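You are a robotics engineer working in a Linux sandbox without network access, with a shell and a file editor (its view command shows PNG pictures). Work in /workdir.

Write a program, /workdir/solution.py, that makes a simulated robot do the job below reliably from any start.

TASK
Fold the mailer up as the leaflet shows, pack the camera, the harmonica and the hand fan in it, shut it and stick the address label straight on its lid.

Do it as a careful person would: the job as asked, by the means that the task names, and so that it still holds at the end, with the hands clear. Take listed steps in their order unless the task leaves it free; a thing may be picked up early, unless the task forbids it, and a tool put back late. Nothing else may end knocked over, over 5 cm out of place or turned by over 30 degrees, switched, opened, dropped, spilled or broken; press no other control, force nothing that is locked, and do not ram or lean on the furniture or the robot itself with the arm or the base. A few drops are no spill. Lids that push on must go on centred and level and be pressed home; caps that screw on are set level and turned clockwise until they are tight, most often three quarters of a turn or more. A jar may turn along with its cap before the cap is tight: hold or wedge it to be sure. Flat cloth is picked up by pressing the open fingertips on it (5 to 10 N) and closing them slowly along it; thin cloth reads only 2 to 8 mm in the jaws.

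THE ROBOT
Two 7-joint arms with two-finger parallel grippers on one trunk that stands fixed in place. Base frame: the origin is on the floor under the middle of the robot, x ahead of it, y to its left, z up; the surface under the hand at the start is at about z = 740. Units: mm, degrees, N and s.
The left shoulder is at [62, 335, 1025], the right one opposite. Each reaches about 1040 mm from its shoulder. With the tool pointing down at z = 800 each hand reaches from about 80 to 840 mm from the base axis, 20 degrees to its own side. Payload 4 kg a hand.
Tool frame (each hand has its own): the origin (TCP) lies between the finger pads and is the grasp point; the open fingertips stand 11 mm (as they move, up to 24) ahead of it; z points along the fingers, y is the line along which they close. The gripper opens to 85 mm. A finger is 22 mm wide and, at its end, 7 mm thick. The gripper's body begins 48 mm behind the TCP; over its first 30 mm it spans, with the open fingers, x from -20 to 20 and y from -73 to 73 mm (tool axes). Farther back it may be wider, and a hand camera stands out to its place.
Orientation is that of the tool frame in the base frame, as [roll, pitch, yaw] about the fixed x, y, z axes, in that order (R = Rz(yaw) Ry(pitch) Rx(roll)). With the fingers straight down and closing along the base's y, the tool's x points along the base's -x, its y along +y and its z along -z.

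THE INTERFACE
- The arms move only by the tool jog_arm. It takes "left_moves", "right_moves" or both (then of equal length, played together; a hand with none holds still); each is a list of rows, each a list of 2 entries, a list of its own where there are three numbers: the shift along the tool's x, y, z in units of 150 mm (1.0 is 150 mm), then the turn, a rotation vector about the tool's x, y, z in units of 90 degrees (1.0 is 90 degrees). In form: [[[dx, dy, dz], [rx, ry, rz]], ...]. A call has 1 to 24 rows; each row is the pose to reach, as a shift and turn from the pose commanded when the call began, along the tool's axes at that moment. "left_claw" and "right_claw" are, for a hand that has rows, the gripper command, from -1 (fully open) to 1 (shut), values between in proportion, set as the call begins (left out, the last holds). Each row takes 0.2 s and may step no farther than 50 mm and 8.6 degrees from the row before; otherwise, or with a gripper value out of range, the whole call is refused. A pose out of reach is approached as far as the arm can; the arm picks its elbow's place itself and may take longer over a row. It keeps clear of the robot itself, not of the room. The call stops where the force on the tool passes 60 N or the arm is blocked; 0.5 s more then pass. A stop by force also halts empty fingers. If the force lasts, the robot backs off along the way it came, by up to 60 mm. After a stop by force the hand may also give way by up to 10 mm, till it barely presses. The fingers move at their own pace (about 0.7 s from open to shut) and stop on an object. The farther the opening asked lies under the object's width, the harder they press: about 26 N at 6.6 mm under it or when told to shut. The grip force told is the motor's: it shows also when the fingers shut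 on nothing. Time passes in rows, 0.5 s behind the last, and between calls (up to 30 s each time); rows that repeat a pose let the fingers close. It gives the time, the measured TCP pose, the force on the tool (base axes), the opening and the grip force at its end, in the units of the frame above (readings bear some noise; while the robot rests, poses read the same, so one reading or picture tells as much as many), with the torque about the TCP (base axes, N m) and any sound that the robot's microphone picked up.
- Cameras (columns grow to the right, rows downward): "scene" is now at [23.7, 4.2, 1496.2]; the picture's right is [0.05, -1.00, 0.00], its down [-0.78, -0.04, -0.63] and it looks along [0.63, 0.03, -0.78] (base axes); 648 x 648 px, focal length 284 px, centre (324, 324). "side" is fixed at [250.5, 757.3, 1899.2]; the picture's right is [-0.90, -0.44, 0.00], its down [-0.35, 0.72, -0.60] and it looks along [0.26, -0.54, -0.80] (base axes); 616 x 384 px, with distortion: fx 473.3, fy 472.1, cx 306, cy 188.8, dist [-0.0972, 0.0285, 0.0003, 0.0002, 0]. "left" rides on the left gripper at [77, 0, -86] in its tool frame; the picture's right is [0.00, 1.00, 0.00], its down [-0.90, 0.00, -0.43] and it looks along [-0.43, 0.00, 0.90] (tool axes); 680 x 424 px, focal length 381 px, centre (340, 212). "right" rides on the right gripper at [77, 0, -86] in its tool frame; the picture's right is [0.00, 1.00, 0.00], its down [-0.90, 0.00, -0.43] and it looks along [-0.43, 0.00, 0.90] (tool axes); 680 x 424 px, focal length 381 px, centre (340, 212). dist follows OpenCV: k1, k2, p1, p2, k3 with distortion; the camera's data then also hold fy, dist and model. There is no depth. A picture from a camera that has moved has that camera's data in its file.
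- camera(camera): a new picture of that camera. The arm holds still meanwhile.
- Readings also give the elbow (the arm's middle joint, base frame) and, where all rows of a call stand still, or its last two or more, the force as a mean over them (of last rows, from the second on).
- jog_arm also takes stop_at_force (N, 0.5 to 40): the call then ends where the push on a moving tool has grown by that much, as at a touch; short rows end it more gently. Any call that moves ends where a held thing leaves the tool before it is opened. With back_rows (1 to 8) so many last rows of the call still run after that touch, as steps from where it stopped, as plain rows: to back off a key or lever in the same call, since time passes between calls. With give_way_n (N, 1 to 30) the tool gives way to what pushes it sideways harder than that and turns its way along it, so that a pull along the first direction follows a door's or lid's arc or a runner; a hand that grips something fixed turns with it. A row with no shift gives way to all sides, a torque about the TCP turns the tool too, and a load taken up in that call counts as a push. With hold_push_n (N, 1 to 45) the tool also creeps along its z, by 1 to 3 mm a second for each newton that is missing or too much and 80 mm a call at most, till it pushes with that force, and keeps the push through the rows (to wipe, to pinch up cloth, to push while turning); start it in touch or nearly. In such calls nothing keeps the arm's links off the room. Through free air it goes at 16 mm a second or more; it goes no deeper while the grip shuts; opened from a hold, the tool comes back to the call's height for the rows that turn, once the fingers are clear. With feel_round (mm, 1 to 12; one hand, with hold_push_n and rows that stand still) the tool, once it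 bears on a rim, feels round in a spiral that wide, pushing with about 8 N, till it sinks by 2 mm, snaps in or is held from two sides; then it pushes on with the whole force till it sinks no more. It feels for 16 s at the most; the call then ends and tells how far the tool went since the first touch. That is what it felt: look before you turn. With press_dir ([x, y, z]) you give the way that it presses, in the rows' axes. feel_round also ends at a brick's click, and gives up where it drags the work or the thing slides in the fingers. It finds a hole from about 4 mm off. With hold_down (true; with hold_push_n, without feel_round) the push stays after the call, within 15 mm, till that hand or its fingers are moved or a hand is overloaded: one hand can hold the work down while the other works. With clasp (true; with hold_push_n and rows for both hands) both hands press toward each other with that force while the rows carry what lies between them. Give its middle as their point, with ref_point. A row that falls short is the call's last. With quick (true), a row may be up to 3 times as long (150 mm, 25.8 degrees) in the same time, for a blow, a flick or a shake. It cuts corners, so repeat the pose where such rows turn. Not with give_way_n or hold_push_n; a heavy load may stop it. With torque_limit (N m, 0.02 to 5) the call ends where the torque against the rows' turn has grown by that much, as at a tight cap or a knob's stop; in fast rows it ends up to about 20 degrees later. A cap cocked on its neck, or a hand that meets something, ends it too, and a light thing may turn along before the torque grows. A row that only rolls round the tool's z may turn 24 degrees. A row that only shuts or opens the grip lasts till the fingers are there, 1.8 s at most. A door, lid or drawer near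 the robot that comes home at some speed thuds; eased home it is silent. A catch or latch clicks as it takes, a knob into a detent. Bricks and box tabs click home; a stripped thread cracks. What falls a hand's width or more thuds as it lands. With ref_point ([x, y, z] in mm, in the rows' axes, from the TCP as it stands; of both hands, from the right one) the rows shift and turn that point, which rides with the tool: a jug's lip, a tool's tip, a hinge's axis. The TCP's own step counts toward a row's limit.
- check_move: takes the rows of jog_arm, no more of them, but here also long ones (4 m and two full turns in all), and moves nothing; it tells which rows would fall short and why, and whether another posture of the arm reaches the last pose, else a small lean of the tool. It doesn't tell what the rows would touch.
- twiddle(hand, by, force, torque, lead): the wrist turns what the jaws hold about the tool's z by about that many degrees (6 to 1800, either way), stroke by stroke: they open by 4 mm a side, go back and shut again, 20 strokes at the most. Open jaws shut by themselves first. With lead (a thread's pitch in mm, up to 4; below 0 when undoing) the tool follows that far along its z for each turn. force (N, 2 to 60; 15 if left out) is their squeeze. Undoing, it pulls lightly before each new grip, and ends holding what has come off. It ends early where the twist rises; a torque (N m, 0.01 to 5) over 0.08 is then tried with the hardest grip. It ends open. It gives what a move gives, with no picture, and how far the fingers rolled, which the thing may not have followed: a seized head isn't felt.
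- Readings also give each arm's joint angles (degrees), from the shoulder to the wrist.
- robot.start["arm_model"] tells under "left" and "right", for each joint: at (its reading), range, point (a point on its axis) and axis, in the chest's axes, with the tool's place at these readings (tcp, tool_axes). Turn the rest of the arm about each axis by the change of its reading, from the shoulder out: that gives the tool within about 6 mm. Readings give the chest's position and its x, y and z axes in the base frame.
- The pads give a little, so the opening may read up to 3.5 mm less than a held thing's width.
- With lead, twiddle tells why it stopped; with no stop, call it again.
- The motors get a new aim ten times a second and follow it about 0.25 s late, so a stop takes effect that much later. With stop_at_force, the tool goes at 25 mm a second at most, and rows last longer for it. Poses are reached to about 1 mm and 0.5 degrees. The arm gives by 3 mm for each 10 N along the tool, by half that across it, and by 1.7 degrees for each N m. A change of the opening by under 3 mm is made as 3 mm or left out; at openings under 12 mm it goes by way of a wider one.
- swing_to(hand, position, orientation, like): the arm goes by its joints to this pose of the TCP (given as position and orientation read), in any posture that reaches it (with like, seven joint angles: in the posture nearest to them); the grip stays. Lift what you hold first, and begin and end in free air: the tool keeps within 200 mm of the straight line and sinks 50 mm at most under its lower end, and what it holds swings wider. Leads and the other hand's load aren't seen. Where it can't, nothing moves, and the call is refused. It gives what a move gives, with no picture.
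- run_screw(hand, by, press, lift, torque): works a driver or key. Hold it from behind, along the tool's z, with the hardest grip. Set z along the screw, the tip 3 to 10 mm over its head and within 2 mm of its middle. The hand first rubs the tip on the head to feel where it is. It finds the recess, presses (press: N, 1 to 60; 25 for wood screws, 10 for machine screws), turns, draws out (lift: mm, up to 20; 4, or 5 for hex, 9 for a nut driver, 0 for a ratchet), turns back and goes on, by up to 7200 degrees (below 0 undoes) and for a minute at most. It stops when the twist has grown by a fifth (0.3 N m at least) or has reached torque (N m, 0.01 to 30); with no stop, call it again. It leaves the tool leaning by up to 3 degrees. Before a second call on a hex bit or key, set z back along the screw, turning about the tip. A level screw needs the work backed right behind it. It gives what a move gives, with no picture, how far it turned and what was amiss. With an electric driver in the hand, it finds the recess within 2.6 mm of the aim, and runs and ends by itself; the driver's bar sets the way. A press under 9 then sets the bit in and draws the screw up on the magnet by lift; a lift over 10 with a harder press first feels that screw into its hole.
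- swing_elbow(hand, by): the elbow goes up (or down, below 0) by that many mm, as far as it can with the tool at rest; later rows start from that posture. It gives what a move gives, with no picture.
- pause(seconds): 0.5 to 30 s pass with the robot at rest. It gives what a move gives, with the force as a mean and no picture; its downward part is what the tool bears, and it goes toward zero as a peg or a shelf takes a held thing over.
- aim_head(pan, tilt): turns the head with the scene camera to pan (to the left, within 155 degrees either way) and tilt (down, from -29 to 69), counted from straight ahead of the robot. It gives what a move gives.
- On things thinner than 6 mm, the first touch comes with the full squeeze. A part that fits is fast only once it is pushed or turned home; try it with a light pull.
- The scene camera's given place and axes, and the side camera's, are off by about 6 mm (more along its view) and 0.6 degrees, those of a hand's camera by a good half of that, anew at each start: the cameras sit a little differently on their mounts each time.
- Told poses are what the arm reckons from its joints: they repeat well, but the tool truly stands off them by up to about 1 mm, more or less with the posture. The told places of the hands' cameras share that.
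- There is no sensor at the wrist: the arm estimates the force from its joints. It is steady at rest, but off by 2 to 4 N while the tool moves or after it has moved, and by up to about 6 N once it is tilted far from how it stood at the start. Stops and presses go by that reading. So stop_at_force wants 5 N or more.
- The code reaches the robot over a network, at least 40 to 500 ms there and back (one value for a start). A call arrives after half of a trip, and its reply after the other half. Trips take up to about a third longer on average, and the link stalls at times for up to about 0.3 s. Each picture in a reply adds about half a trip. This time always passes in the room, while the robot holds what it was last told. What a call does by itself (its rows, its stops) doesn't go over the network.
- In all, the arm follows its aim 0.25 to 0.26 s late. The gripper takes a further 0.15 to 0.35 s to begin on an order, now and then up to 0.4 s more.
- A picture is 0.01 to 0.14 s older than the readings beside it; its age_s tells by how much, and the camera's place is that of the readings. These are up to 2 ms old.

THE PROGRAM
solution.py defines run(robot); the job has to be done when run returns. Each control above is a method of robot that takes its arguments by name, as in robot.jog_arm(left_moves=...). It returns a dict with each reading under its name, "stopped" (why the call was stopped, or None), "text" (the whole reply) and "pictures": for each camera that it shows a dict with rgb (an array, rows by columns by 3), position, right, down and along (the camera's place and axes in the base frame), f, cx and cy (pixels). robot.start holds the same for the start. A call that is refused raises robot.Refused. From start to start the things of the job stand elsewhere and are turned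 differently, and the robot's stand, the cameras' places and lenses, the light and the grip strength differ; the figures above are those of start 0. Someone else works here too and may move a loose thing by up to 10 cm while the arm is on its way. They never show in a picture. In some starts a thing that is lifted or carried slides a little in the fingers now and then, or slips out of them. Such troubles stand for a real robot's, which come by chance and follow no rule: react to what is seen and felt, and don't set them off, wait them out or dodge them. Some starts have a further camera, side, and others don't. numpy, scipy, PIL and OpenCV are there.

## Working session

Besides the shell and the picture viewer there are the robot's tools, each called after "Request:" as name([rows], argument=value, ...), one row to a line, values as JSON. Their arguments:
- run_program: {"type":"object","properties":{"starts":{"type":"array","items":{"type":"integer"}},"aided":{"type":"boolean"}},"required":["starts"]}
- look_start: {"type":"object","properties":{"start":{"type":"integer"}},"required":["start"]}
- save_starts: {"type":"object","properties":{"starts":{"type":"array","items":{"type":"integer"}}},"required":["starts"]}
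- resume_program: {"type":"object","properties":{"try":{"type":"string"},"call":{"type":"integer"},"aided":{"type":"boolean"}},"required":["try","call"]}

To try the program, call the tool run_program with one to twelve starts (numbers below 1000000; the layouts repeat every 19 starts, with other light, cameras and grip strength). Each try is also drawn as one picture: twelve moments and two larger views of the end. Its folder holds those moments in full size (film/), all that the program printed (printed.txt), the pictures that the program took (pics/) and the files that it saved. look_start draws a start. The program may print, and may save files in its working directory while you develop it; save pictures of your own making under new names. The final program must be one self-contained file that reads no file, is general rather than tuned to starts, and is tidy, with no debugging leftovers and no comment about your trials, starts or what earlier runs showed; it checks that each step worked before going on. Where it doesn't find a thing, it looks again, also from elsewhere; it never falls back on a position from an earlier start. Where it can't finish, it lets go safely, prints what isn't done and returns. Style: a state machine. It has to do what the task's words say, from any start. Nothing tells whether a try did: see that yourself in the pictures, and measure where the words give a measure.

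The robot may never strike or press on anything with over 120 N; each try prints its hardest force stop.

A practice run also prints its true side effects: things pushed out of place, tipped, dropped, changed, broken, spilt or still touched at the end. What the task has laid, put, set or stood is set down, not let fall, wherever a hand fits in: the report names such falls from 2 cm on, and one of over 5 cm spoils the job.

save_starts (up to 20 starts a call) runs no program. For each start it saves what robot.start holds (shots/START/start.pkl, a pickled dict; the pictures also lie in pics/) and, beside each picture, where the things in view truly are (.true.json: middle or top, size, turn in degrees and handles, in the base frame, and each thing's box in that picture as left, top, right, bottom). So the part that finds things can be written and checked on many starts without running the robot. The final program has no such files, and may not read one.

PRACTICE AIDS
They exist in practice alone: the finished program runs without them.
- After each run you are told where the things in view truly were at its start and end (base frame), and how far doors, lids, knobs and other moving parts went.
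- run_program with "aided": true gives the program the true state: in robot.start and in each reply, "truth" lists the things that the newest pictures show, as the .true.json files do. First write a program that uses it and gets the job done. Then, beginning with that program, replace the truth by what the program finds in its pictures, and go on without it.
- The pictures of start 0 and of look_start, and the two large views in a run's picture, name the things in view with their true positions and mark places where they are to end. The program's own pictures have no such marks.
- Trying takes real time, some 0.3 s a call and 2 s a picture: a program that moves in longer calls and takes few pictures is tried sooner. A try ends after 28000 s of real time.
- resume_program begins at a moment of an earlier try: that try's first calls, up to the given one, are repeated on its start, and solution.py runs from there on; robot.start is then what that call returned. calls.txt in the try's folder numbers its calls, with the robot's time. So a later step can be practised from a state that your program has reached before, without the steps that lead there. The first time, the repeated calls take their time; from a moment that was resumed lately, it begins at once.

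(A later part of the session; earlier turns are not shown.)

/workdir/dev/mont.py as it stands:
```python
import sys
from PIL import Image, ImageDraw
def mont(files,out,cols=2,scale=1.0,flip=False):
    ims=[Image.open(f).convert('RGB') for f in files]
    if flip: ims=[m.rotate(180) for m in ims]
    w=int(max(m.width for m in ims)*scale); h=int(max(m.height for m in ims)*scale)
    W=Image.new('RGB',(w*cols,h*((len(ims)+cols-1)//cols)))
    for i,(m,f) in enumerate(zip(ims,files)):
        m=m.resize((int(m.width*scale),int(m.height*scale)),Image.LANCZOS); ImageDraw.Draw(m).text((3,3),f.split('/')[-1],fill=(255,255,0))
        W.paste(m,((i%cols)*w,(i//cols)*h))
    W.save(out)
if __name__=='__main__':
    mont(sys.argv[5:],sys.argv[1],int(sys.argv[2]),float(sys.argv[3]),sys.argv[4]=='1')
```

```bash
cd /workdir; sed -n 125,215p runs/124_start1029/calls.txt | awk '{printf "%s:%s:%s ", $1,$2,substr($4,1,3)}'; echo; ls runs/124_start1029/pics | grep png | tr '\n' ' '; echo; echo;  sed -n 235,325p runs/124_start1012/calls.txt | awk '{printf "%s:%s:%s ", $1,$2,substr($4,1,3)}'; echo; ls runs/124_start1012/pics | grep png | tr '\n' ' '; echo; echo;  sed -n 285,335p runs/124_start1011/calls.txt | awk '{printf "%s:%s:%s ", $1,$2,substr($4,1,3)}'; echo; ls runs/124_start1011/pics | grep png | tr '\n' ' '
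```

```text
125:289.5:jog 126:294.4:jog 127:297.3:pau 128:300.1:jog 129:301.3:jog 130:303.6:jog 131:303.9:cam 132:304.4:cam 133:309.0:jog 134:310.6:jog 135:312.8:jog 136:315.2:jog 137:316.8:jog 138:317.8:jog 139:318.8:jog 140:320.6:jog 141:322.3:jog 142:323.7:jog 143:325.3:jog 144:329.5:jog 145:331.2:swi 146:332.6:jog 147:335.9:jog 148:337.3:swi 149:338.7:jog 150:341.9:jog 151:342.1:cam 152:342.6:cam 153:343.1:cam 154:350.1:jog 155:351.4:jog 156:353.0:jog 157:354.0:jog 158:358.0:jog 159:359.6:jog 160:361.8:jog 161:364.4:jog 162:366.0:jog 163:367.0:jog 164:368.0:jog 165:369.3:jog 166:370.9:jog 167:372.3:jog 168:373.8:jog 169:378.1:jog 170:379.4:swi 171:380.8:jog 172:384.3:jog 173:386.2:swi 174:387.6:jog 175:390.8:jog 176:391.1:cam 177:391.5:cam 178:392.0:cam 179:398.4:jog 180:399.8:jog 181:401.4:jog 182:402.4:jog 183:406.4:jog 184:408.1:jog 185:410.3:jog 186:412.7:jog 187:414.3:jog 188:415.4:jog 189:416.5:jog 190:418.1:jog 191:419.7:jog 192:421.1:jog 193:422.7:jog 194:426.9:jog 195:428.6:swi 196:430.0:jog 197:433.4:jog 198:435.3:swi 199:436.7:jog 200:439.8:jog 201:440.1:cam 202:440.6:cam 203:441.0:cam 204:448.0:jog 205:449.4:jog 206:451.0:jog 207:452.0:jog 208:456.0:jog 209:457.6:jog 210:459.8:jog 211:462.2:jog 212:463.8:jog 213:464.8:jog 214:466.6:jog 215:468.8:jog 
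000_left.png 000_right.png 000_scene.png 000_side.png 008_scene.png 011_left.png 012_right.png 015_left.png 016_right.png 018_right.png 021_right.png 023_right.png 026_right.png 028_right.png 040_scene.png 064_scene.png 065_right.png 079_scene.png 087_scene.png 097_scene.png 098_left.png 099_right.png 103_scene.png 116_scene.png 117_left.png 118_right.png 135_scene.png 136_right.png 140_scene.png 141_left.png 142_right.png 159_scene.png 160_left.png 181_scene.png 182_left.png 183_right.png 208_scene.png 209_left.png 210_right.png 235_scene.png 236_left.png 237_right.png 257_scene.png 258_left.png 262_scene.png 263_left.png 264_right.png 279_scene.png 280_right.png 294_scene.png 295_left.png 318_scene.png 319_left.png 328_scene.png 329_right.png 353_scene.png 354_right.png 359_scene.png 360_left.png 361_right.png 372_scene.png 373_left.png 374_right.png 377_right.png 379_right.png 391_scene.png 392_left.png 393_right.png 395_right.png 397_right.png 408_scene.png 409_left.png 410_right.png 412_right.png 414_right.png 425_scene.png 426_left.png 427_right.png 442_scene.png 443_right.png 447_scene.png 448_left.png 449_right.png 464_scene.png 465_left.png 471_scene.png 472_left.png 473_right.png 491_scene.png 492_left.png 493_right.png 495_left.png 506_right.png 508_right.png 518_scene.png 519_left.png 520_right.png 521_scene.png 522_left.png 523_right.png 535_scene.png 536_left.png 537_right.png 538_scene.png 539_left.png 540_right.png 

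235:456.1:jog 236:457.1:jog 237:459.4:jog 238:461.6:jog 239:462.9:jog 240:464.3:jog 241:465.3:jog 242:467.6:jog 243:467.7:cam 244:468.1:cam 245:468.4:cam 246:475.3:jog 247:475.6:cam 248:476.9:jog 249:477.1:cam 250:479.4:jog 251:481.3:jog 252:482.7:jog 253:484.1:jog 254:485.6:jog 255:487.0:jog 256:489.2:jog 257:490.4:swi 258:491.6:jog 259:496.9:jog 260:499.5:swi 261:500.8:jog 262:503.4:jog 263:503.5:cam 264:503.8:cam 265:504.0:cam 266:511.2:jog 267:511.3:cam 268:512.8:jog 269:513.0:cam 270:515.3:jog 271:517.2:jog 272:518.6:jog 273:520.0:jog 274:521.5:jog 275:522.9:jog 276:525.1:jog 277:526.0:swi 278:527.2:jog 279:532.5:jog 280:535.3:swi 281:536.6:jog 282:539.2:jog 283:539.3:cam 284:539.6:cam 285:539.8:cam 286:547.1:jog 287:547.3:cam 288:548.8:jog 289:548.9:cam 290:551.2:jog 291:553.2:jog 292:554.2:jog 293:559.5:jog 294:561.8:jog 295:563.3:jog 296:565.0:jog 297:566.3:jog 298:569.0:jog 299:571.3:jog 300:571.4:cam 301:571.7:cam 302:571.9:cam 303:576.4:jog 304:576.5:cam 305:577.9:jog 306:578.0:cam 307:580.4:jog 308:581.8:jog 309:582.9:jog 310:585.6:jog 311:587.0:jog 312:588.3:jog 313:589.7:jog 314:592.0:jog 315:592.9:swi 316:594.1:jog 317:596.8:jog 318:597.6:swi 319:598.9:jog 320:601.6:jog 321:601.8:cam 322:602.1:cam 323:602.3:cam 324:607.5:jog 325:607.6:cam 
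000_left.png 000_right.png 000_scene.png 000_side.png 004_scene.png 007_left.png 008_right.png 011_left.png 012_right.png 014_right.png 017_right.png 019_right.png 022_right.png 024_right.png 036_scene.png 058_scene.png 059_right.png 073_scene.png 082_scene.png 091_scene.png 092_left.png 093_right.png 097_scene.png 111_scene.png 112_left.png 113_right.png 131_scene.png 132_right.png 136_scene.png 137_left.png 138_right.png 155_scene.png 156_left.png 167_scene.png 168_left.png 172_scene.png 173_left.png 174_right.png 189_scene.png 190_right.png 203_scene.png 204_left.png 227_scene.png 228_left.png 237_scene.png 238_right.png 258_scene.png 259_right.png 264_scene.png 265_left.png 266_right.png 277_scene.png 278_left.png 279_right.png 281_right.png 283_right.png 298_scene.png 299_left.png 300_right.png 302_right.png 304_right.png 319_scene.png 320_left.png 321_right.png 323_right.png 325_right.png 337_scene.png 338_left.png 339_right.png 341_right.png 343_right.png 359_scene.png 360_left.png 361_right.png 363_right.png 365_right.png 367_right.png 369_right.png 371_right.png 383_scene.png 384_left.png 385_right.png 387_right.png 389_right.png 400_scene.png 401_left.png 402_right.png 417_scene.png 418_right.png 422_scene.png 423_left.png 424_right.png 439_scene.png 440_left.png 446_scene.png 447_left.png 448_right.png 468_scene.png 469_left.png 470_right.png 472_left.png 483_right.png 485_right.png 496_scene.png 497_left.png 498_right.png 499_scene.png 500_left.png 501_right.png 513_scene.png 514_left.png 515_right.png 516_scene.png 517_left.png 518_right.png 

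285:539.5:cam 286:539.7:cam 287:544.1:jog 288:544.1:cam 289:545.4:jog 290:545.4:cam 291:547.6:jog 292:549.2:jog 293:550.1:jog 294:553.1:jog 295:555.6:jog 296:557.0:jog 297:558.8:jog 298:559.9:jog 299:562.8:jog 300:565.0:jog 301:565.0:cam 302:565.1:cam 303:565.3:cam 304:569.6:jog 305:569.6:cam 306:571.0:jog 307:571.1:cam 308:573.4:jog 309:575.2:jog 310:576.5:jog 311:577.9:jog 312:580.0:jog 313:582.2:jog 314:583.3:swi 315:584.5:jog 316:588.3:jog 317:589.3:swi 318:590.5:jog 319:593.4:jog 320:593.4:cam 321:593.5:cam 322:593.6:cam 323:599.0:jog 324:599.1:cam 325:601.8:jog 326:601.9:cam 327:604.2:jog 328:604.3:cam 329:605.6:jog 330:605.7:cam 331:607.9:jog 332:609.3:jog 333:610.4:jog 334:612.7:jog 335:615.4:jog 
000_left.png 000_right.png 000_scene.png 000_side.png 008_scene.png 011_left.png 012_right.png 015_left.png 016_right.png 018_right.png 021_right.png 023_right.png 035_right.png 037_right.png 050_scene.png 074_scene.png 075_left.png 087_scene.png 088_left.png 089_right.png 106_scene.png 114_scene.png 122_scene.png 123_left.png 124_right.png 128_scene.png 140_scene.png 141_left.png 142_right.png 159_scene.png 160_right.png 164_scene.png 165_left.png 166_right.png 183_scene.png 184_left.png 195_scene.png 196_left.png 200_scene.png 201_left.png 202_right.png 217_scene.png 218_right.png 229_scene.png 230_left.png 251_scene.png 252_left.png 261_scene.png 262_right.png 283_scene.png 284_right.png 289_scene.png 290_left.png 291_right.png 302_scene.png 303_left.png 304_right.png 306_right.png 308_right.png 320_scene.png 321_left.png 322_right.png 324_right.png 326_right.png 337_scene.png 338_left.png 339_right.png 341_right.png 343_right.png 356_scene.png 357_left.png 358_right.png 360_right.png 362_right.png 364_right.png 366_right.png 378_scene.png 379_left.png 380_right.png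 395_scene.png 396_right.png 400_scene.png 401_left.png 402_right.png 416_scene.png 417_left.png 423_scene.png 424_left.png 425_right.png 440_scene.png 441_left.png 442_right.png 444_left.png 455_right.png 465_scene.png 466_left.png 467_right.png 468_scene.png 469_left.png 470_right.png 482_scene.png 483_left.png 484_right.png 485_scene.png 486_left.png 487_right.png 
```

```bash
cd /workdir; P=runs/124_start1029/pics; python3 dev/mont.py v/a.png 3 0.7 0 $P/140_scene.png $P/141_left.png $P/142_right.png $P/159_scene.png $P/160_left.png $P/181_scene.png $P/182_left.png $P/183_right.png $P/209_left.png $P/236_left.png $P/237_right.png $P/258_left.png; P=runs/124_start1012/pics;  Q=runs/124_start1011/pics; python3 dev/mont.py v/b.png 3 0.7 0 $P/281_right.png $P/283_right.png $P/302_right.png $P/304_right.png $P/323_right.png $P/325_right.png $P/341_right.png $P/343_right.png $P/363_right.png $P/365_right.png $P/367_right.png $P/369_right.png $Q/341_right.png $Q/343_right.png $Q/360_right.png $Q/362_right.png $Q/364_right.png $Q/366_right.png
```

```text
(no output)
```

View /workdir/v/a.png

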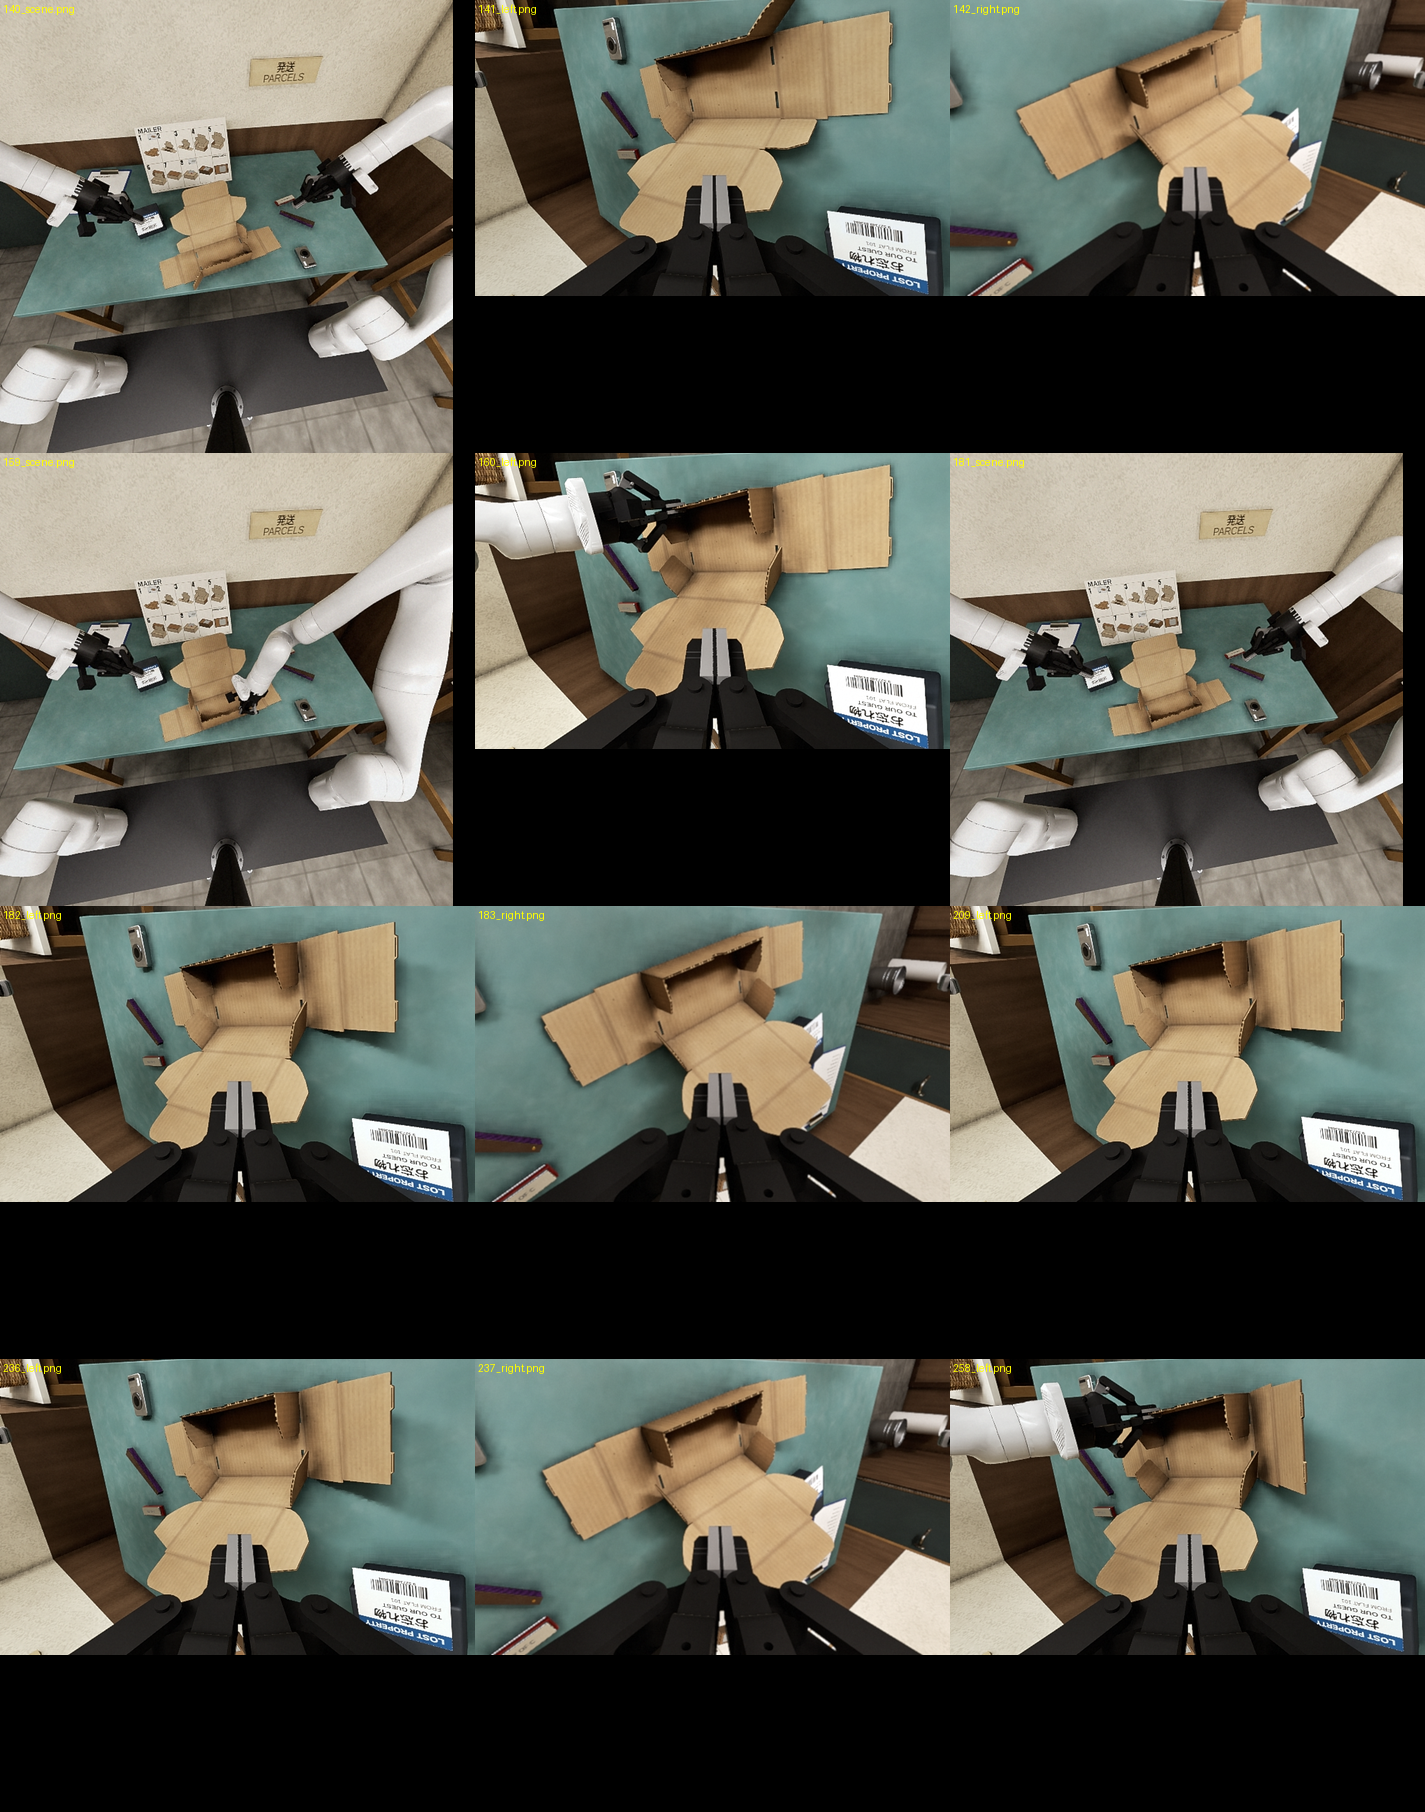

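View /workdir/v/b.png

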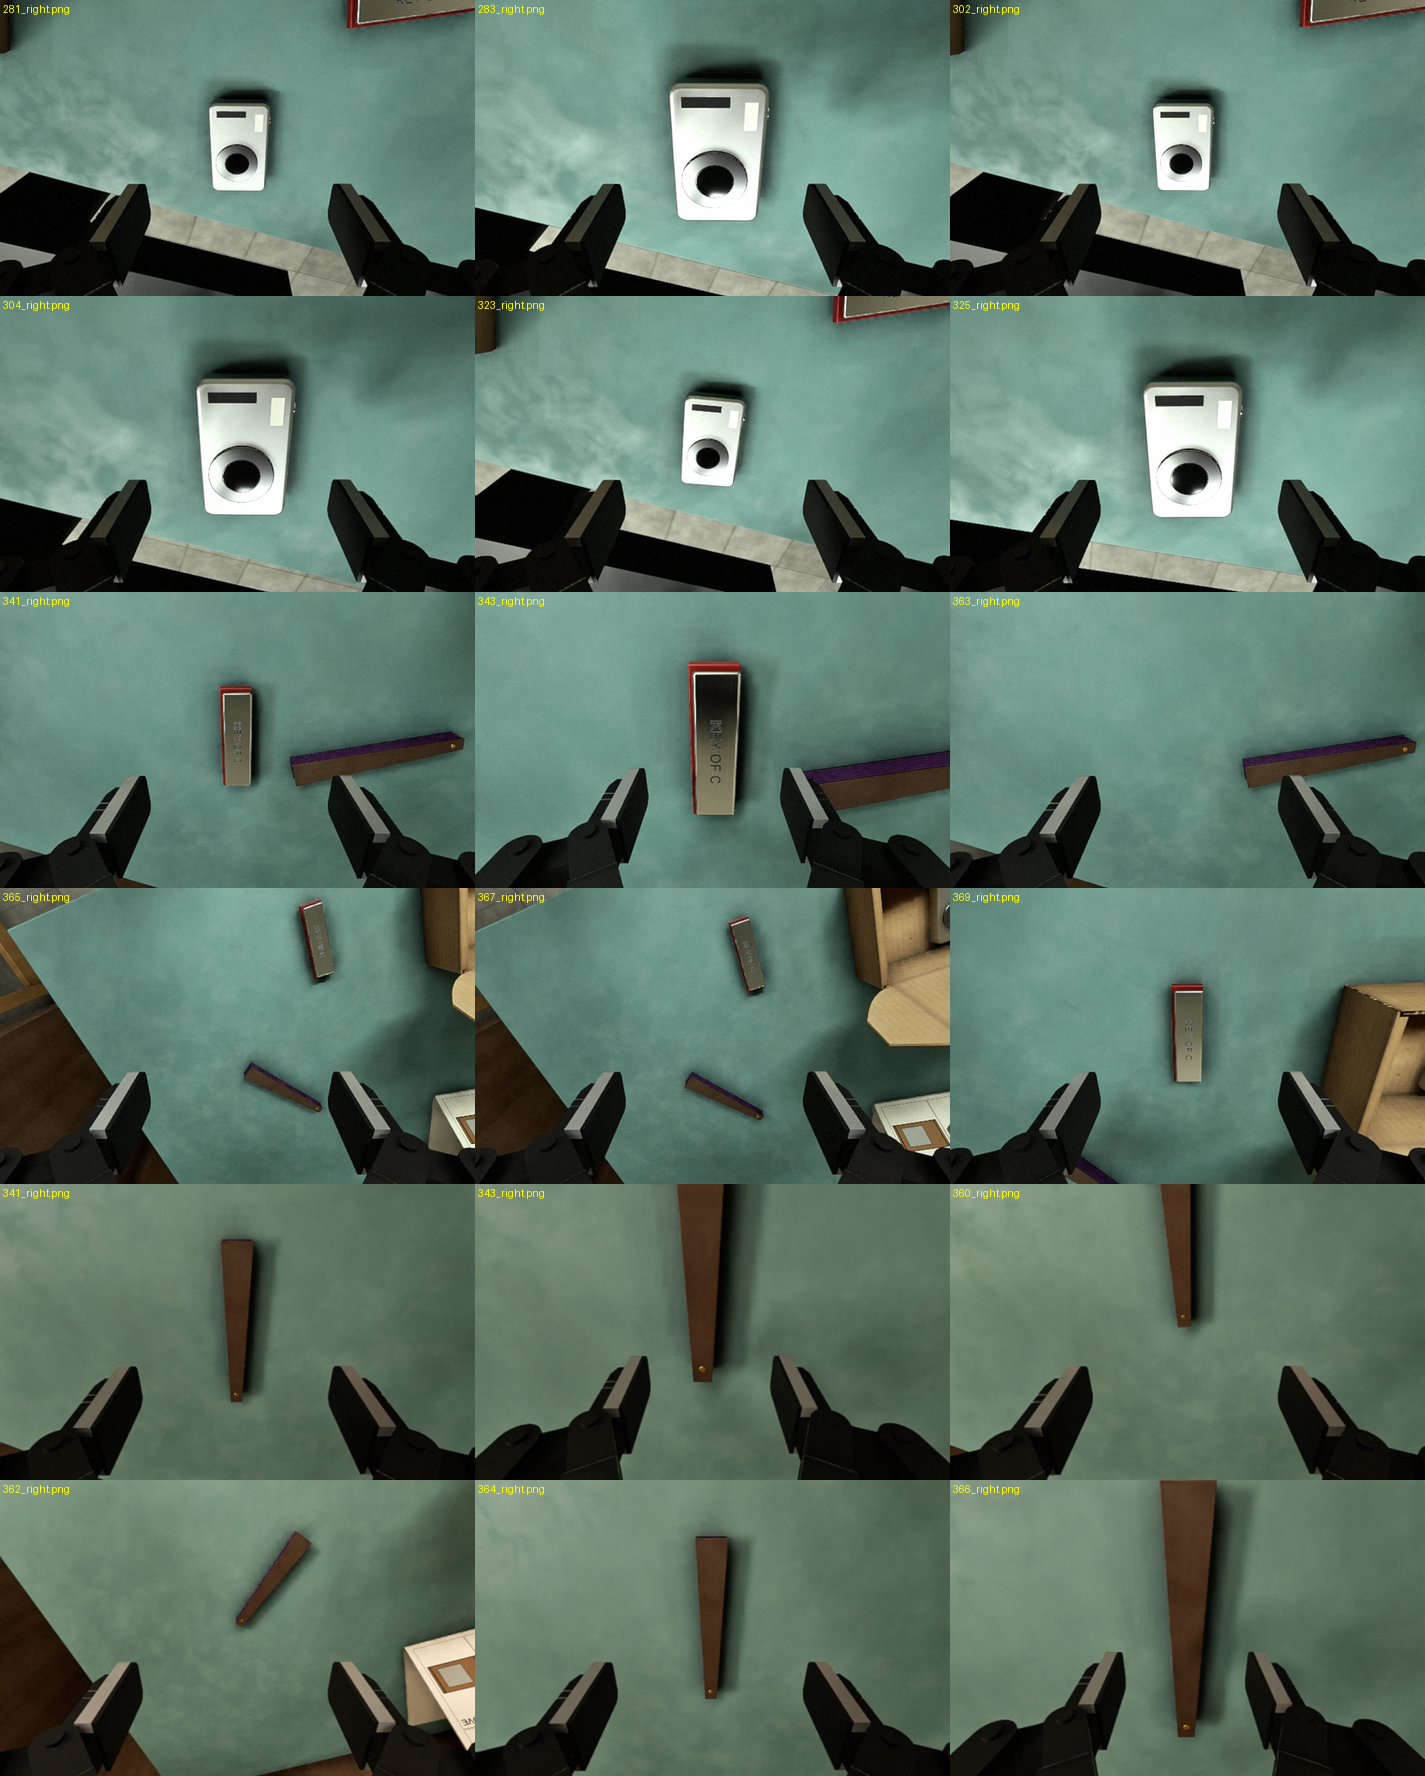

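```bash
cd /workdir; cat dev/hooks.py dev/hooks2.py; cat dev/lg.py dev/st.sh; python3 dev/b.py stop="fold the right wing"
```

```text
# ---- development hooks
import json,pickle
MOCK='MOCK' in globals()
LOG=None if MOCK else open('log.jsonl','w')
SH={'mailer ':'','left ':'L','right ':'R','front ':'f','back ':'b','inner wall':'in','outer wall':'out','wall top':'top','lid wing':'wing','tuck flap':'tuck'}
KEY={'mailer front wall':'front','mailer back wall':'back','mailer lid':'lid','mailer tuck flap':'flap'}
for _s,_n in HAND.items():
    for _k,_v in {'front ear':'front_ear','back ear':'back_ear','lid wing':'wing','outer wall':'outer','wall top':'top','inner wall':'inner'}.items(): KEY[f'mailer {_n} {_k}']=(_v,_s)
WHICH=[0]; TRUE={}; CALLS=[0]
_call=Arms.call
def _logged(self,control,**k):
    r=_call(self,control,**k); CALLS[0]+=1
    if control!='camera': TRUE.clear()
    TRUE.update({t['name']:t for t in r.get('truth',[])})
    if LOG:
        LOG.write(json.dumps({'n':CALLS[0],'control':control,'camera':k.get('camera'),**{a:b for a,b in r.items() if a not in('pictures','arm_model','text')},'heard':re.findall(r"heard:.*",r['text']),'short':re.findall(r".*short by.*",r['text']),
            'pos':r['pictures'][k['camera']]['position'] if control=='camera' else None},default=lambda o:o.tolist())+'\n'); LOG.flush()
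    return r
Arms.call=_logged
def short(k): return k if isinstance(k,str) else 'RL'[k[1]>0]+k[0].replace('_ear','E').replace('front','f').replace('back','b')
def compare(m):
    o=[]
    if 'mailer' in TRUE:
        t=TRUE['mailer']; o.append('err %.0f %.0f %.0f'%(m['x']-t['centre'][0],m['y']-t['centre'][1],wrap(m['yaw']-t['yaw']-90)))
    for k in FOLDS:
        t=[TRUE[n]['now'] for n in KEY if KEY[n]==k and n in TRUE]
        if t and abs(t[0]-m[k])>3: o.append('%s=%.0f(%.0f)'%(short(k),m[k],t[0]))
        elif abs(m[k])>4 and abs(m[k]-90)>4: o.append('%s=%.0f'%(short(k),m[k]))
    return '[%.0f %.0f %.1f] '%(m['x'],m['y'],m['yaw'])+' '.join(o)


# ---- development hooks on the job
import base64,zlib,traceback,time
RESUME=globals().get('RESUME'); STOP=globals().get('STOP')
_look=Job.look
def _seen(self,expected=None,hands=None):
    before=dict(self.mailer); _look(self,expected,hands)
    if LOG: LOG.write(json.dumps({'n':CALLS[0],'control':'look','before':[[k,v] for k,v in before.items()],'expected':[[k,v] for k,v in (expected or {}).items()],'after':[[k,v] for k,v in self.mailer.items()]})+'\n')
    print('  #%d'%CALLS[0],compare(self.mailer))
Job.look=_seen
def _snapshot(job):
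    return dict(job={k:v for k,v in vars(job).items() if k not in('arms','eyes')},mounts=job.eyes.mounts,aim=job.arms.aim,calls=CALLS[0])
def _wrapped(state,action):
    def f(job,*a):
        print('%s #%d t%.0f'%(state,CALLS[0],job.arms.reading['t']))
        pickle.dump({**_snapshot(job),'state':state},open('ck_%04d.pkl'%CALLS[0],'wb'))
        if state==STOP: raise SystemExit
        try: return action(job,*a)
        except Trouble as t: print('  TROUBLE #%d'%CALLS[0],t); FAILS.append('%s: %s'%(state,str(t)[:70])); raise
    return f
FAILS=[]
for _k,_v in list(STATES.items()): STATES[_k]=(_wrapped(_k,_v[0]),*_v[1:])
_init=Job.__init__
def _resumed(self,robot):
    _init(self,robot)
    if RESUME:
        _all=pickle.loads(zlib.decompress(base64.b64decode(RESUME)))
        d=min(_all,key=lambda c:1.0*abs(c['t']-robot.start['t'])+sum(np.linalg.norm(c['aim'][s][0]-self.arms.pose(s)[0]) for s in HAND))
        WHICH[0]=[c is d for c in _all].index(True); d['job'].pop('begun',None)
        for _i in d['job']['items'].values(): _i.setdefault('floor',0)
        vars(self).update(d['job']); self.eyes.mounts=d['mounts']; self.arms.aim=d['aim']; CALLS[0]=d['calls']
        for k in list(STATES):
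            if k==d['state']: break
            STATES[k]=STATES.pop(k)
Job.__init__=_resumed
_run=run
def run(robot):
    import builtins,io
    out=open('out.txt','w'); p=builtins.print; last=[]
    def quiet(*a,**k): p(*a,**k,file=out); out.flush(); last.append(' '.join(map(str,a)))
    globals()['print']=quiet
    try: _run(robot)
    except SystemExit: pass
    except Exception: quiet(traceback.format_exc()[-700:])
    p('\n'.join(l[:130] if l.startswith('Stopped') else l for l in last[-2:])[-800:]); p('FAILS',FAILS)
"""python3 dev/lg.py run from to : log in the mailer's frame"""
import sys,json,glob,pickle
MOCK=1
for f in ('a_base','b_arms'): exec(open(f'/workdir/src/{f}.py').read())
exec(open('/workdir/dev/hooks.py').read())
d=sorted(glob.glob(f'/workdir/runs/{sys.argv[1]}*'))[0]; a,b=int(sys.argv[2]),int(sys.argv[3]); want=sys.argv[4].split(',') if len(sys.argv)>4 else None
m=None; prev={}; R_={}
for l in open(d+'/log.jsonl'):
    e=json.loads(l)
    if e['control']=='look': m={(k if isinstance(k,str) else tuple(k)):v for k,v in e['after']}; continue
    if m is None and e['n']>=a:
        m=[c['job']['mailer'] for c in (pickle.load(open(f,'rb')) for f in sorted(glob.glob(d+'/ck_*.pkl'))) if c['calls']<e['n']][-1]
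    o=[]; R_.update(e); e={**R_,'truth':e.get('truth',[])}
    if 'left_position' not in e or 'right_position' not in e: continue
    for s,h in HAND.items():
        p=np.array(e[h+'_position']); R=Rotation.from_euler('xyz',e[h+'_orientation'],degrees=True).as_matrix(); w=e[h+'_grip_width']; f=np.array(e[h+'_contact_force'])
        if m and (h not in prev or np.abs(prev[h]-np.r_[p,w,f]).max()>1.5):
            B=Frame.of(m); o.append('%s(%.0f %.0f %.0f) w%.1f f(%.0f %.0f %.0f)'%(h[0].upper(),*B.local(p+R[:,2]*tip_reach(min(w,85))),w,*(f@B.axes)))
        prev[h]=np.r_[p,w,f]
    if not a<=e['n']<=b or e['control']=='camera': continue
    T={t['name']:t for t in e.get('truth',[])}
    if 'mailer' in T and m: o.append('M(%.0f %.0f %.0f %.0f)'%(*Frame.of(m).local(T['mailer']['centre']),wrap(T['mailer']['yaw']+90-m['yaw'])))
    o+=['%s=%.0f'%(short(KEY[n]),t['now']) for n,t in T.items() if n in KEY and (not want or short(KEY[n]) in want)]
    o+=['%s(%.0f %.0f %.0f %.0f)'%(n,*Frame.of(m).local(t['centre']),wrap(t['yaw']-m['yaw'])) for n,t in T.items() if want and n in want and n not in KEY]
    print(e['n'],e['control'][:3],*o,*e['heard'],e['stopped'] or '',*e['short'])
    if e['n']>=b: break
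#!/bin/bash
# st.sh RUN "state prefix" count names [offset]
d=$(ls -d /workdir/runs/$1 /workdir/runs/$1* 2>/dev/null | sort | head -1); n=$(grep -a "^$2" $d/out.txt | head -1 | sed 's/.*#\([0-9]*\).*/\1/'); n=$((n+${5:-0}))
python3 /workdir/dev/lg.py $1 $((n+1)) $((n+$3)) "$4" | sed 's/address label/lab/; s/; the commanded.*//; s/ jog / /'
```

Request:
run_program(starts=[1029,1012,1017,1011])

```text
start 1029: the program ran to its end; ended at 492 s after 228 calls; force stops 0; side effects: none; picture: runs/125_start1029/film.png
truly, at the start (base frame, mm): mailer middle [524.0, -70.0, 741.0], turned -113.0 degrees; camera middle [361.0, -322.0, 750.0], turned 7.0 degrees; mailer inside top [528.0, -72.0, 743.0], turned -113.0 degrees; harmonica middle [659.0, -388.0, 749.0], turned 107.0 degrees; hand fan middle [545.0, -408.0, 748.0], turned -126.0 degrees; address label middle [560.0, 243.0, 815.0], turned -72.0 degrees; mailer front wall middle [434.0, -32.0, 741.0], turned to 0.0 degrees (shut 90.0, open 0.0); mailer left front ear middle [486.0, 86.0, 741.0], turned to -0.0 degrees (shut 90.0, open 0.0); mailer right front ear middle [384.0, -150.0, 741.0], turned to -0.0 degrees (shut 90.0, open 0.0); mailer left outer wall middle [579.0, 56.0, 741.0], turned to 0.0 degrees (shut 90.0, open 0.0); mailer right inner wall middle [440.0, -266.0, 741.0], turned to 0.0 degrees (shut 90.0, open 0.0); mailer left wall top middle [594.0, 91.0, 741.0], turned to 0.0 degrees (shut 90.0, open 0.0); mailer right outer wall middle [469.0, -197.0, 741.0], turned to 0.0 degrees (shut 90.0, open 0.0); mailer left inner wall middle [609.0, 125.0, 741.0], turned to 0.0 degrees (shut 90.0, open 0.0); mailer right wall top middle [454.0, -232.0, 741.0], turned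 to 0.0 degrees (shut 90.0, open 0.0); mailer right back ear middle [562.0, -227.0, 741.0], turned to 0.0 degrees (shut 90.0, open 0.0)
truly, at the end (base frame, mm): mailer middle [415.0, -43.0, 741.0], turned -76.0 degrees; camera middle [348.0, -376.0, 750.0], turned 7.0 degrees; mailer inside top [419.0, -42.0, 743.0], turned -76.0 degrees; harmonica middle [659.0, -388.0, 749.0], turned 107.0 degrees; hand fan middle [545.0, -408.0, 748.0], turned -126.0 degrees; address label middle [560.0, 243.0, 815.0], turned -72.0 degrees; mailer left lid wing middle [506.0, 101.0, 860.0], turned to 0.9 degrees (shut 90.0, open 0.0); mailer left inner wall middle [367.0, 157.0, 782.0], turned to 0.8 degrees (shut 90.0, open 0.0); mailer tuck flap middle [574.0, -4.0, 943.0], turned to -0.1 degrees (shut 90.0, open 0.0); mailer left wall top middle [375.0, 124.0, 768.0], turned to 0.6 degrees (shut 90.0, open 0.0); mailer right lid wing middle [559.0, -129.0, 861.0], turned to 7.7 degrees (shut 90.0, open 0.0); mailer left back ear middle [442.0, 77.0, 783.0], turned to 69.5 degrees (shut 90.0, open 0.0); mailer right front ear middle [403.0, -145.0, 775.0], turned to 95.7 degrees (shut 90.0, open 0.0); mailer left front ear middle [358.0, 44.0, 775.0], turned to 94.6 degrees (shut 90.0, open 0.0); mailer left outer wall middle [383.0, 89.0, 754.0], turned to 21.3 degrees (shut 90.0, open 0.0); mailer lid middle [534.0, -14.0, 859.0], turned to 0.1 degrees (shut 90.0, open 0.0)
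truly, parts that move: mailer front wall turns from 90 (shut) to 0 (open) degrees: 0 at the start, 0 to 161.4 on the way, 89.9 at the end; mailer left front ear turns from 90 (shut) to 0 (open) degrees: -0 at the start, -78.7 to 167.7 on the way, 94.6 at the end; mailer right front ear turns from 90 (shut) to 0 (open) degrees: -0 at the start, -78.7 to 169.9 on the way, 95.7 at the end; mailer left outer wall turns from 90 (shut) to 0 (open) degrees: 0 at the start, 0 to 48.8 on the way, 21.3 at the end; mailer right inner wall turns from 90 (shut) to 0 (open) degrees: 0 at the start, 0 to 2.8 on the way, 1 at the end; mailer left wall top turns from 90 (shut) to 0 (open) degrees: 0 at the start, -1.3 to 6.7 on the way, 0.6 at the end; mailer right outer wall turns from 90 (shut) to 0 (open) degrees: 0 at the start, 0 to 7.2 on the way, 0.5 at the end; mailer left inner wall turns from 90 (shut) to 0 (open) degrees: 0 at the start, 0 to 5.9 on the way, 0.8 at the end
  #228 [415 -41 13.4] back=64 LbE=69 RbE=67 Rwing=8 Louter=25
Stopped because a hand could not reach its pose. Not done: raise the left wall, raise the right wall, lock the left wall, lock the
FAILS ['raise the left wall: a hand could not reach its pose', 'raise the left wall: a hand could not reach its pose', 'raise the left wall: a hand could not reach its pose', 'raise the left wall: a hand could not reach its pose']

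start 1012: the program ran to its end; ended at 571 s after 298 calls; force stops 0; side effects: none; picture: runs/125_start1012/film.png
truly, at the start (base frame, mm): mailer middle [393.0, 14.0, 741.0], turned -79.0 degrees; camera middle [378.0, -306.0, 750.0], turned -161.0 degrees; mailer inside top [397.0, 15.0, 743.0], turned -79.0 degrees; harmonica middle [539.0, -393.0, 749.0], turned -64.0 degrees; hand fan middle [581.0, -215.0, 748.0], turned -141.0 degrees; address label middle [535.0, 439.0, 815.0], turned -100.0 degrees; mailer right inner wall middle [434.0, -195.0, 741.0], turned to 0.0 degrees (shut 90.0, open 0.0); mailer right wall top middle [427.0, -158.0, 741.0], turned to 0.0 degrees (shut 90.0, open 0.0); mailer right outer wall middle [420.0, -121.0, 741.0], turned to 0.0 degrees (shut 90.0, open 0.0); mailer right back ear middle [513.0, -93.0, 741.0], turned to 0.0 degrees (shut 90.0, open 0.0); mailer left lid wing middle [562.0, 168.0, 741.0], turned to 0.0 degrees (shut 90.0, open 0.0); mailer left back ear middle [463.0, 159.0, 741.0], turned to 0.0 degrees (shut 90.0, open 0.0); mailer right front ear middle [323.0, -131.0, 741.0], turned to -0.0 degrees (shut 90.0, open 0.0); mailer lid middle [585.0, 52.0, 741.0], turned to -0.0 degrees (shut 90.0, open 0.0); mailer back wall middle [490.0, 33.0, 741.0], turned to -0.0 degrees (shut 90.0, open 0.0); mailer right lid wing middle [608.0, -63.0, 741.0], turned to 0.0 degrees (shut 90.0, open 0.0)
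truly, at the end (base frame, mm): mailer middle [462.0, 8.0, 741.0], turned -90.0 degrees; camera middle [467.0, 34.0, 753.0], turned 0.0 degrees; mailer inside top [466.0, 8.0, 743.0], turned -90.0 degrees; harmonica middle [466.0, -26.0, 752.0], turned 0.0 degrees; hand fan middle [454.0, 9.0, 771.0], turned -90.0 degrees; address label middle [535.0, 439.0, 815.0], turned -100.0 degrees; mailer right lid wing middle [539.0, -110.0, 873.0], turned to 5.1 degrees (shut 90.0, open 0.0); mailer left lid wing middle [542.0, 126.0, 872.0], turned to 0.8 degrees (shut 90.0, open 0.0); mailer tuck flap middle [564.0, 8.0, 962.0], turned to -0.7 degrees (shut 90.0, open 0.0); mailer right wall top middle [462.0, -92.0, 810.0], turned to 91.1 degrees (shut 90.0, open 0.0); mailer left wall top middle [462.0, 108.0, 811.0], turned to 89.3 degrees (shut 90.0, open 0.0); mailer right outer wall middle [462.0, -95.0, 776.0], turned to 89.6 degrees (shut 90.0, open 0.0); mailer left outer wall middle [462.0, 112.0, 776.0], turned to 89.6 degrees (shut 90.0, open 0.0); mailer right front ear middle [427.0, -92.0, 775.0], turned to 89.6 degrees (shut 90.0, open 0.0); mailer left front ear middle [427.0, 108.0, 775.0], turned to 89.6 degrees (shut 90.0, open 0.0); mailer right inner wall middle [462.0, -88.0, 776.0], turned to 88.3 degrees (shut 90.0, open 0.0)
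truly, parts that move: mailer right inner wall turns from 90 (shut) to 0 (open) degrees: 0 at the start, 0 to 103.9 on the way, 88.3 at the end; mailer right wall top turns from 90 (shut) to 0 (open) degrees: 0 at the start, 0 to 98.5 on the way, 91.1 at the end; mailer right outer wall turns from 90 (shut) to 0 (open) degrees: 0 at the start, 0 to 90.4 on the way, 89.6 at the end; mailer right back ear turns from 90 (shut) to 0 (open) degrees: 0 at the start, -3.3 to 90 on the way, 89.6 at the end; mailer left lid wing turns from 90 (shut) to 0 (open) degrees: 0 at the start, 0 to 1.1 on the way, 0.8 at the end; mailer left back ear turns from 90 (shut) to 0 (open) degrees: 0 at the start, -3.3 to 90 on the way, 89.6 at the end; mailer right front ear turns from 90 (shut) to 0 (open) degrees: -0 at the start, -78.5 to 167.9 on the way, 89.6 at the end; mailer lid turns from 90 (shut) to 0 (open) degrees: -0 at the start, -15.7 to 4.9 on the way, -12.7 at the end
  #298 [461 9 -0.1] lid=-14 Rwing=5
fold the right wing #298 t570
FAILS []

start 1017: the program ran to its end; ended at 607 s after 298 calls; force stops 0; side effects: none; picture: runs/125_start1017/film.png
truly, at the start (base frame, mm): mailer middle [477.0, 24.0, 741.0], turned -111.0 degrees; camera middle [802.0, -273.0, 750.0], turned -94.0 degrees; mailer inside top [481.0, 23.0, 743.0], turned -111.0 degrees; harmonica middle [650.0, -218.0, 749.0], turned -143.0 degrees; hand fan middle [525.0, -373.0, 748.0], turned 104.0 degrees; address label middle [414.0, 405.0, 815.0], turned -68.0 degrees; mailer left outer wall middle [525.0, 154.0, 741.0], turned to 0.0 degrees (shut 90.0, open 0.0); mailer left wall top middle [539.0, 189.0, 741.0], turned to 0.0 degrees (shut 90.0, open 0.0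); mailer left inner wall middle [552.0, 224.0, 741.0], turned to 0.0 degrees (shut 90.0, open 0.0); mailer left front ear middle [431.0, 179.0, 741.0], turned to -0.0 degrees (shut 90.0, open 0.0); mailer left back ear middle [613.0, 111.0, 741.0], turned to 0.0 degrees (shut 90.0, open 0.0); mailer front wall middle [385.0, 59.0, 741.0], turned to 0.0 degrees (shut 90.0, open 0.0); mailer right inner wall middle [402.0, -175.0, 741.0], turned to 0.0 degrees (shut 90.0, open 0.0); mailer back wall middle [569.0, -10.0, 741.0], turned to -0.0 degrees (shut 90.0, open 0.0); mailer right wall top middle [415.0, -140.0, 741.0], turned to 0.0 degrees (shut 90.0, open 0.0); mailer left lid wing middle [702.0, 66.0, 741.0], turned to 0.0 degrees (shut 90.0, open 0.0)
truly, at the end (base frame, mm): mailer middle [462.0, 8.0, 741.0], turned -90.0 degrees; camera middle [466.0, 34.0, 753.0], turned 0.0 degrees; mailer inside top [466.0, 8.0, 743.0], turned -90.0 degrees; harmonica middle [465.0, -26.0, 752.0], turned 0.0 degrees; hand fan middle [452.0, 10.0, 771.0], turned 90.0 degrees; address label middle [414.0, 405.0, 815.0], turned -68.0 degrees; mailer right lid wing middle [540.0, -110.0, 872.0], turned to 5.1 degrees (shut 90.0, open 0.0); mailer left lid wing middle [541.0, 126.0, 872.0], turned to 0.8 degrees (shut 90.0, open 0.0); mailer tuck flap middle [564.0, 8.0, 962.0], turned to -0.9 degrees (shut 90.0, open 0.0); mailer right wall top middle [462.0, -92.0, 810.0], turned to 93.2 degrees (shut 90.0, open 0.0); mailer left wall top middle [462.0, 108.0, 811.0], turned to 89.2 degrees (shut 90.0, open 0.0); mailer right outer wall middle [462.0, -96.0, 776.0], turned to 89.6 degrees (shut 90.0, open 0.0); mailer left outer wall middle [462.0, 111.0, 776.0], turned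 to 89.6 degrees (shut 90.0, open 0.0); mailer right front ear middle [427.0, -92.0, 775.0], turned to 89.7 degrees (shut 90.0, open 0.0); mailer right inner wall middle [462.0, -89.0, 776.0], turned to 86.2 degrees (shut 90.0, open 0.0); mailer left front ear middle [427.0, 108.0, 775.0], turned to 89.6 degrees (shut 90.0, open 0.0)
truly, parts that move: mailer left outer wall turns from 90 (shut) to 0 (open) degrees: 0 at the start, 0 to 90.4 on the way, 89.6 at the end; mailer left wall top turns from 90 (shut) to 0 (open) degrees: 0 at the start, -1.3 to 98.5 on the way, 89.2 at the end; mailer left inner wall turns from 90 (shut) to 0 (open) degrees: 0 at the start, 0 to 106.2 on the way, 90.2 at the end; mailer left front ear turns from 90 (shut) to 0 (open) degrees: -0 at the start, -77.8 to 167.6 on the way, 89.6 at the end; mailer left back ear turns from 90 (shut) to 0 (open) degrees: 0 at the start, -2.5 to 90 on the way, 89.6 at the end; mailer front wall turns from 90 (shut) to 0 (open) degrees: 0 at the start, 0 to 161.1 on the way, 90.2 at the end; mailer right inner wall turns from 90 (shut) to 0 (open) degrees: 0 at the start, -0.2 to 101.8 on the way, 86.2 at the end; mailer back wall turns from 90 (shut) to 0 (open) degrees: -0 at the start, -0 to 89.6 on the way, 89.3 at the end
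  #298 [462 9 0.2] lid=-14 Rwing=5
fold the right wing #298 t606
FAILS []

start 1011: the program ran to its end; ended at 637 s after 345 calls; force stops 0; side effects: none; picture: runs/125_start1011/film.png
truly, at the start (base frame, mm): mailer middle [546.0, -128.0, 741.0], turned -42.0 degrees; camera middle [398.0, -498.0, 750.0], turned -142.0 degrees; mailer inside top [548.0, -125.0, 743.0], turned -42.0 degrees; harmonica middle [504.0, -377.0, 749.0], turned -69.0 degrees; hand fan middle [638.0, -416.0, 748.0], turned 122.0 degrees; address label middle [385.0, 234.0, 815.0], turned -102.0 degrees; mailer left back ear middle [514.0, 31.0, 741.0], turned to 0.0 degrees (shut 90.0, open 0.0); mailer back wall middle [611.0, -54.0, 741.0], turned to -0.0 degrees (shut 90.0, open 0.0); mailer left lid wing middle [588.0, 97.0, 741.0], turned to 0.0 degrees (shut 90.0, open 0.0); mailer left outer wall middle [443.0, -36.0, 741.0], turned to 0.0 degrees (shut 90.0, open 0.0); mailer left wall top middle [414.0, -11.0, 741.0], turned to 0.0 degrees (shut 90.0, open 0.0); mailer lid middle [676.0, 19.0, 741.0], turned to -0.0 degrees (shut 90.0, open 0.0); mailer left inner wall middle [386.0, 14.0, 741.0], turned to 0.0 degrees (shut 90.0, open 0.0); label feeder middle [422.0, 226.0, 777.0], turned -102.0 degrees; mailer left front ear middle [385.0, -115.0, 741.0], turned to -0.0 degrees (shut 90.0, open 0.0); mailer tuck flap middle [738.0, 88.0, 741.0], turned to -0.0 degrees (shut 90.0, open 0.0)
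truly, at the end (base frame, mm): mailer middle [462.0, 6.0, 741.0], turned -91.0 degrees; camera middle [468.0, 31.0, 753.0], turned 0.0 degrees; mailer inside top [466.0, 6.0, 743.0], turned -91.0 degrees; harmonica middle [466.0, -28.0, 752.0], turned -1.0 degrees; hand fan middle [452.0, 12.0, 771.0], turned 89.0 degrees; address label middle [385.0, 234.0, 815.0], turned -102.0 degrees; mailer right lid wing middle [540.0, -112.0, 872.0], turned to 5.0 degrees (shut 90.0, open 0.0); mailer left lid wing middle [544.0, 123.0, 872.0], turned to 0.8 degrees (shut 90.0, open 0.0); mailer tuck flap middle [567.0, 5.0, 961.0], turned to 0.0 degrees (shut 90.0, open 0.0); mailer right wall top middle [461.0, -94.0, 810.0], turned to 92.4 degrees (shut 90.0, open 0.0); label feeder middle [422.0, 226.0, 777.0], turned -102.0 degrees; mailer left wall top middle [463.0, 106.0, 810.0], turned to 91.6 degrees (shut 90.0, open 0.0); mailer right outer wall middle [461.0, -97.0, 776.0], turned to 89.6 degrees (shut 90.0, open 0.0); mailer left outer wall middle [463.0, 110.0, 776.0], turned to 89.6 degrees (shut 90.0, open 0.0); mailer right front ear middle [426.0, -94.0, 775.0], turned to 89.6 degrees (shut 90.0, open 0.0); mailer left front ear middle [428.0, 107.0, 775.0], turned to 89.6 degrees (shut 90.0, open 0.0)
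truly, parts that move: mailer left back ear turns from 90 (shut) to 0 (open) degrees: 0 at the start, -2.8 to 90 on the way, 89.6 at the end; mailer back wall turns from 90 (shut) to 0 (open) degrees: -0 at the start, -0 to 89.3 on the way, 89.3 at the end; mailer left lid wing turns from 90 (shut) to 0 (open) degrees: 0 at the start, 0 to 1.1 on the way, 0.8 at the end; mailer left outer wall turns from 90 (shut) to 0 (open) degrees: 0 at the start, 0 to 90.4 on the way, 89.6 at the end; mailer left wall top turns from 90 (shut) to 0 (open) degrees: 0 at the start, -1 to 98.4 on the way, 91.6 at the end; mailer lid turns from 90 (shut) to 0 (open) degrees: -0 at the start, -17.2 to 4.6 on the way, -14.2 at the end; mailer left inner wall turns from 90 (shut) to 0 (open) degrees: 0 at the start, 0 to 107.6 on the way, 87.8 at the end; mailer left front ear turns from 90 (shut) to 0 (open) degrees: -0 at the start, -76.9 to 169.4 on the way, 89.6 at the end
  #345 [462 7 -0.5] lid=-15 Rwing=5
fold the right wing #345 t637
FAILS ['pack the camera: stopped in row 6 (right hand): the held thing left the tool; the comma']
```

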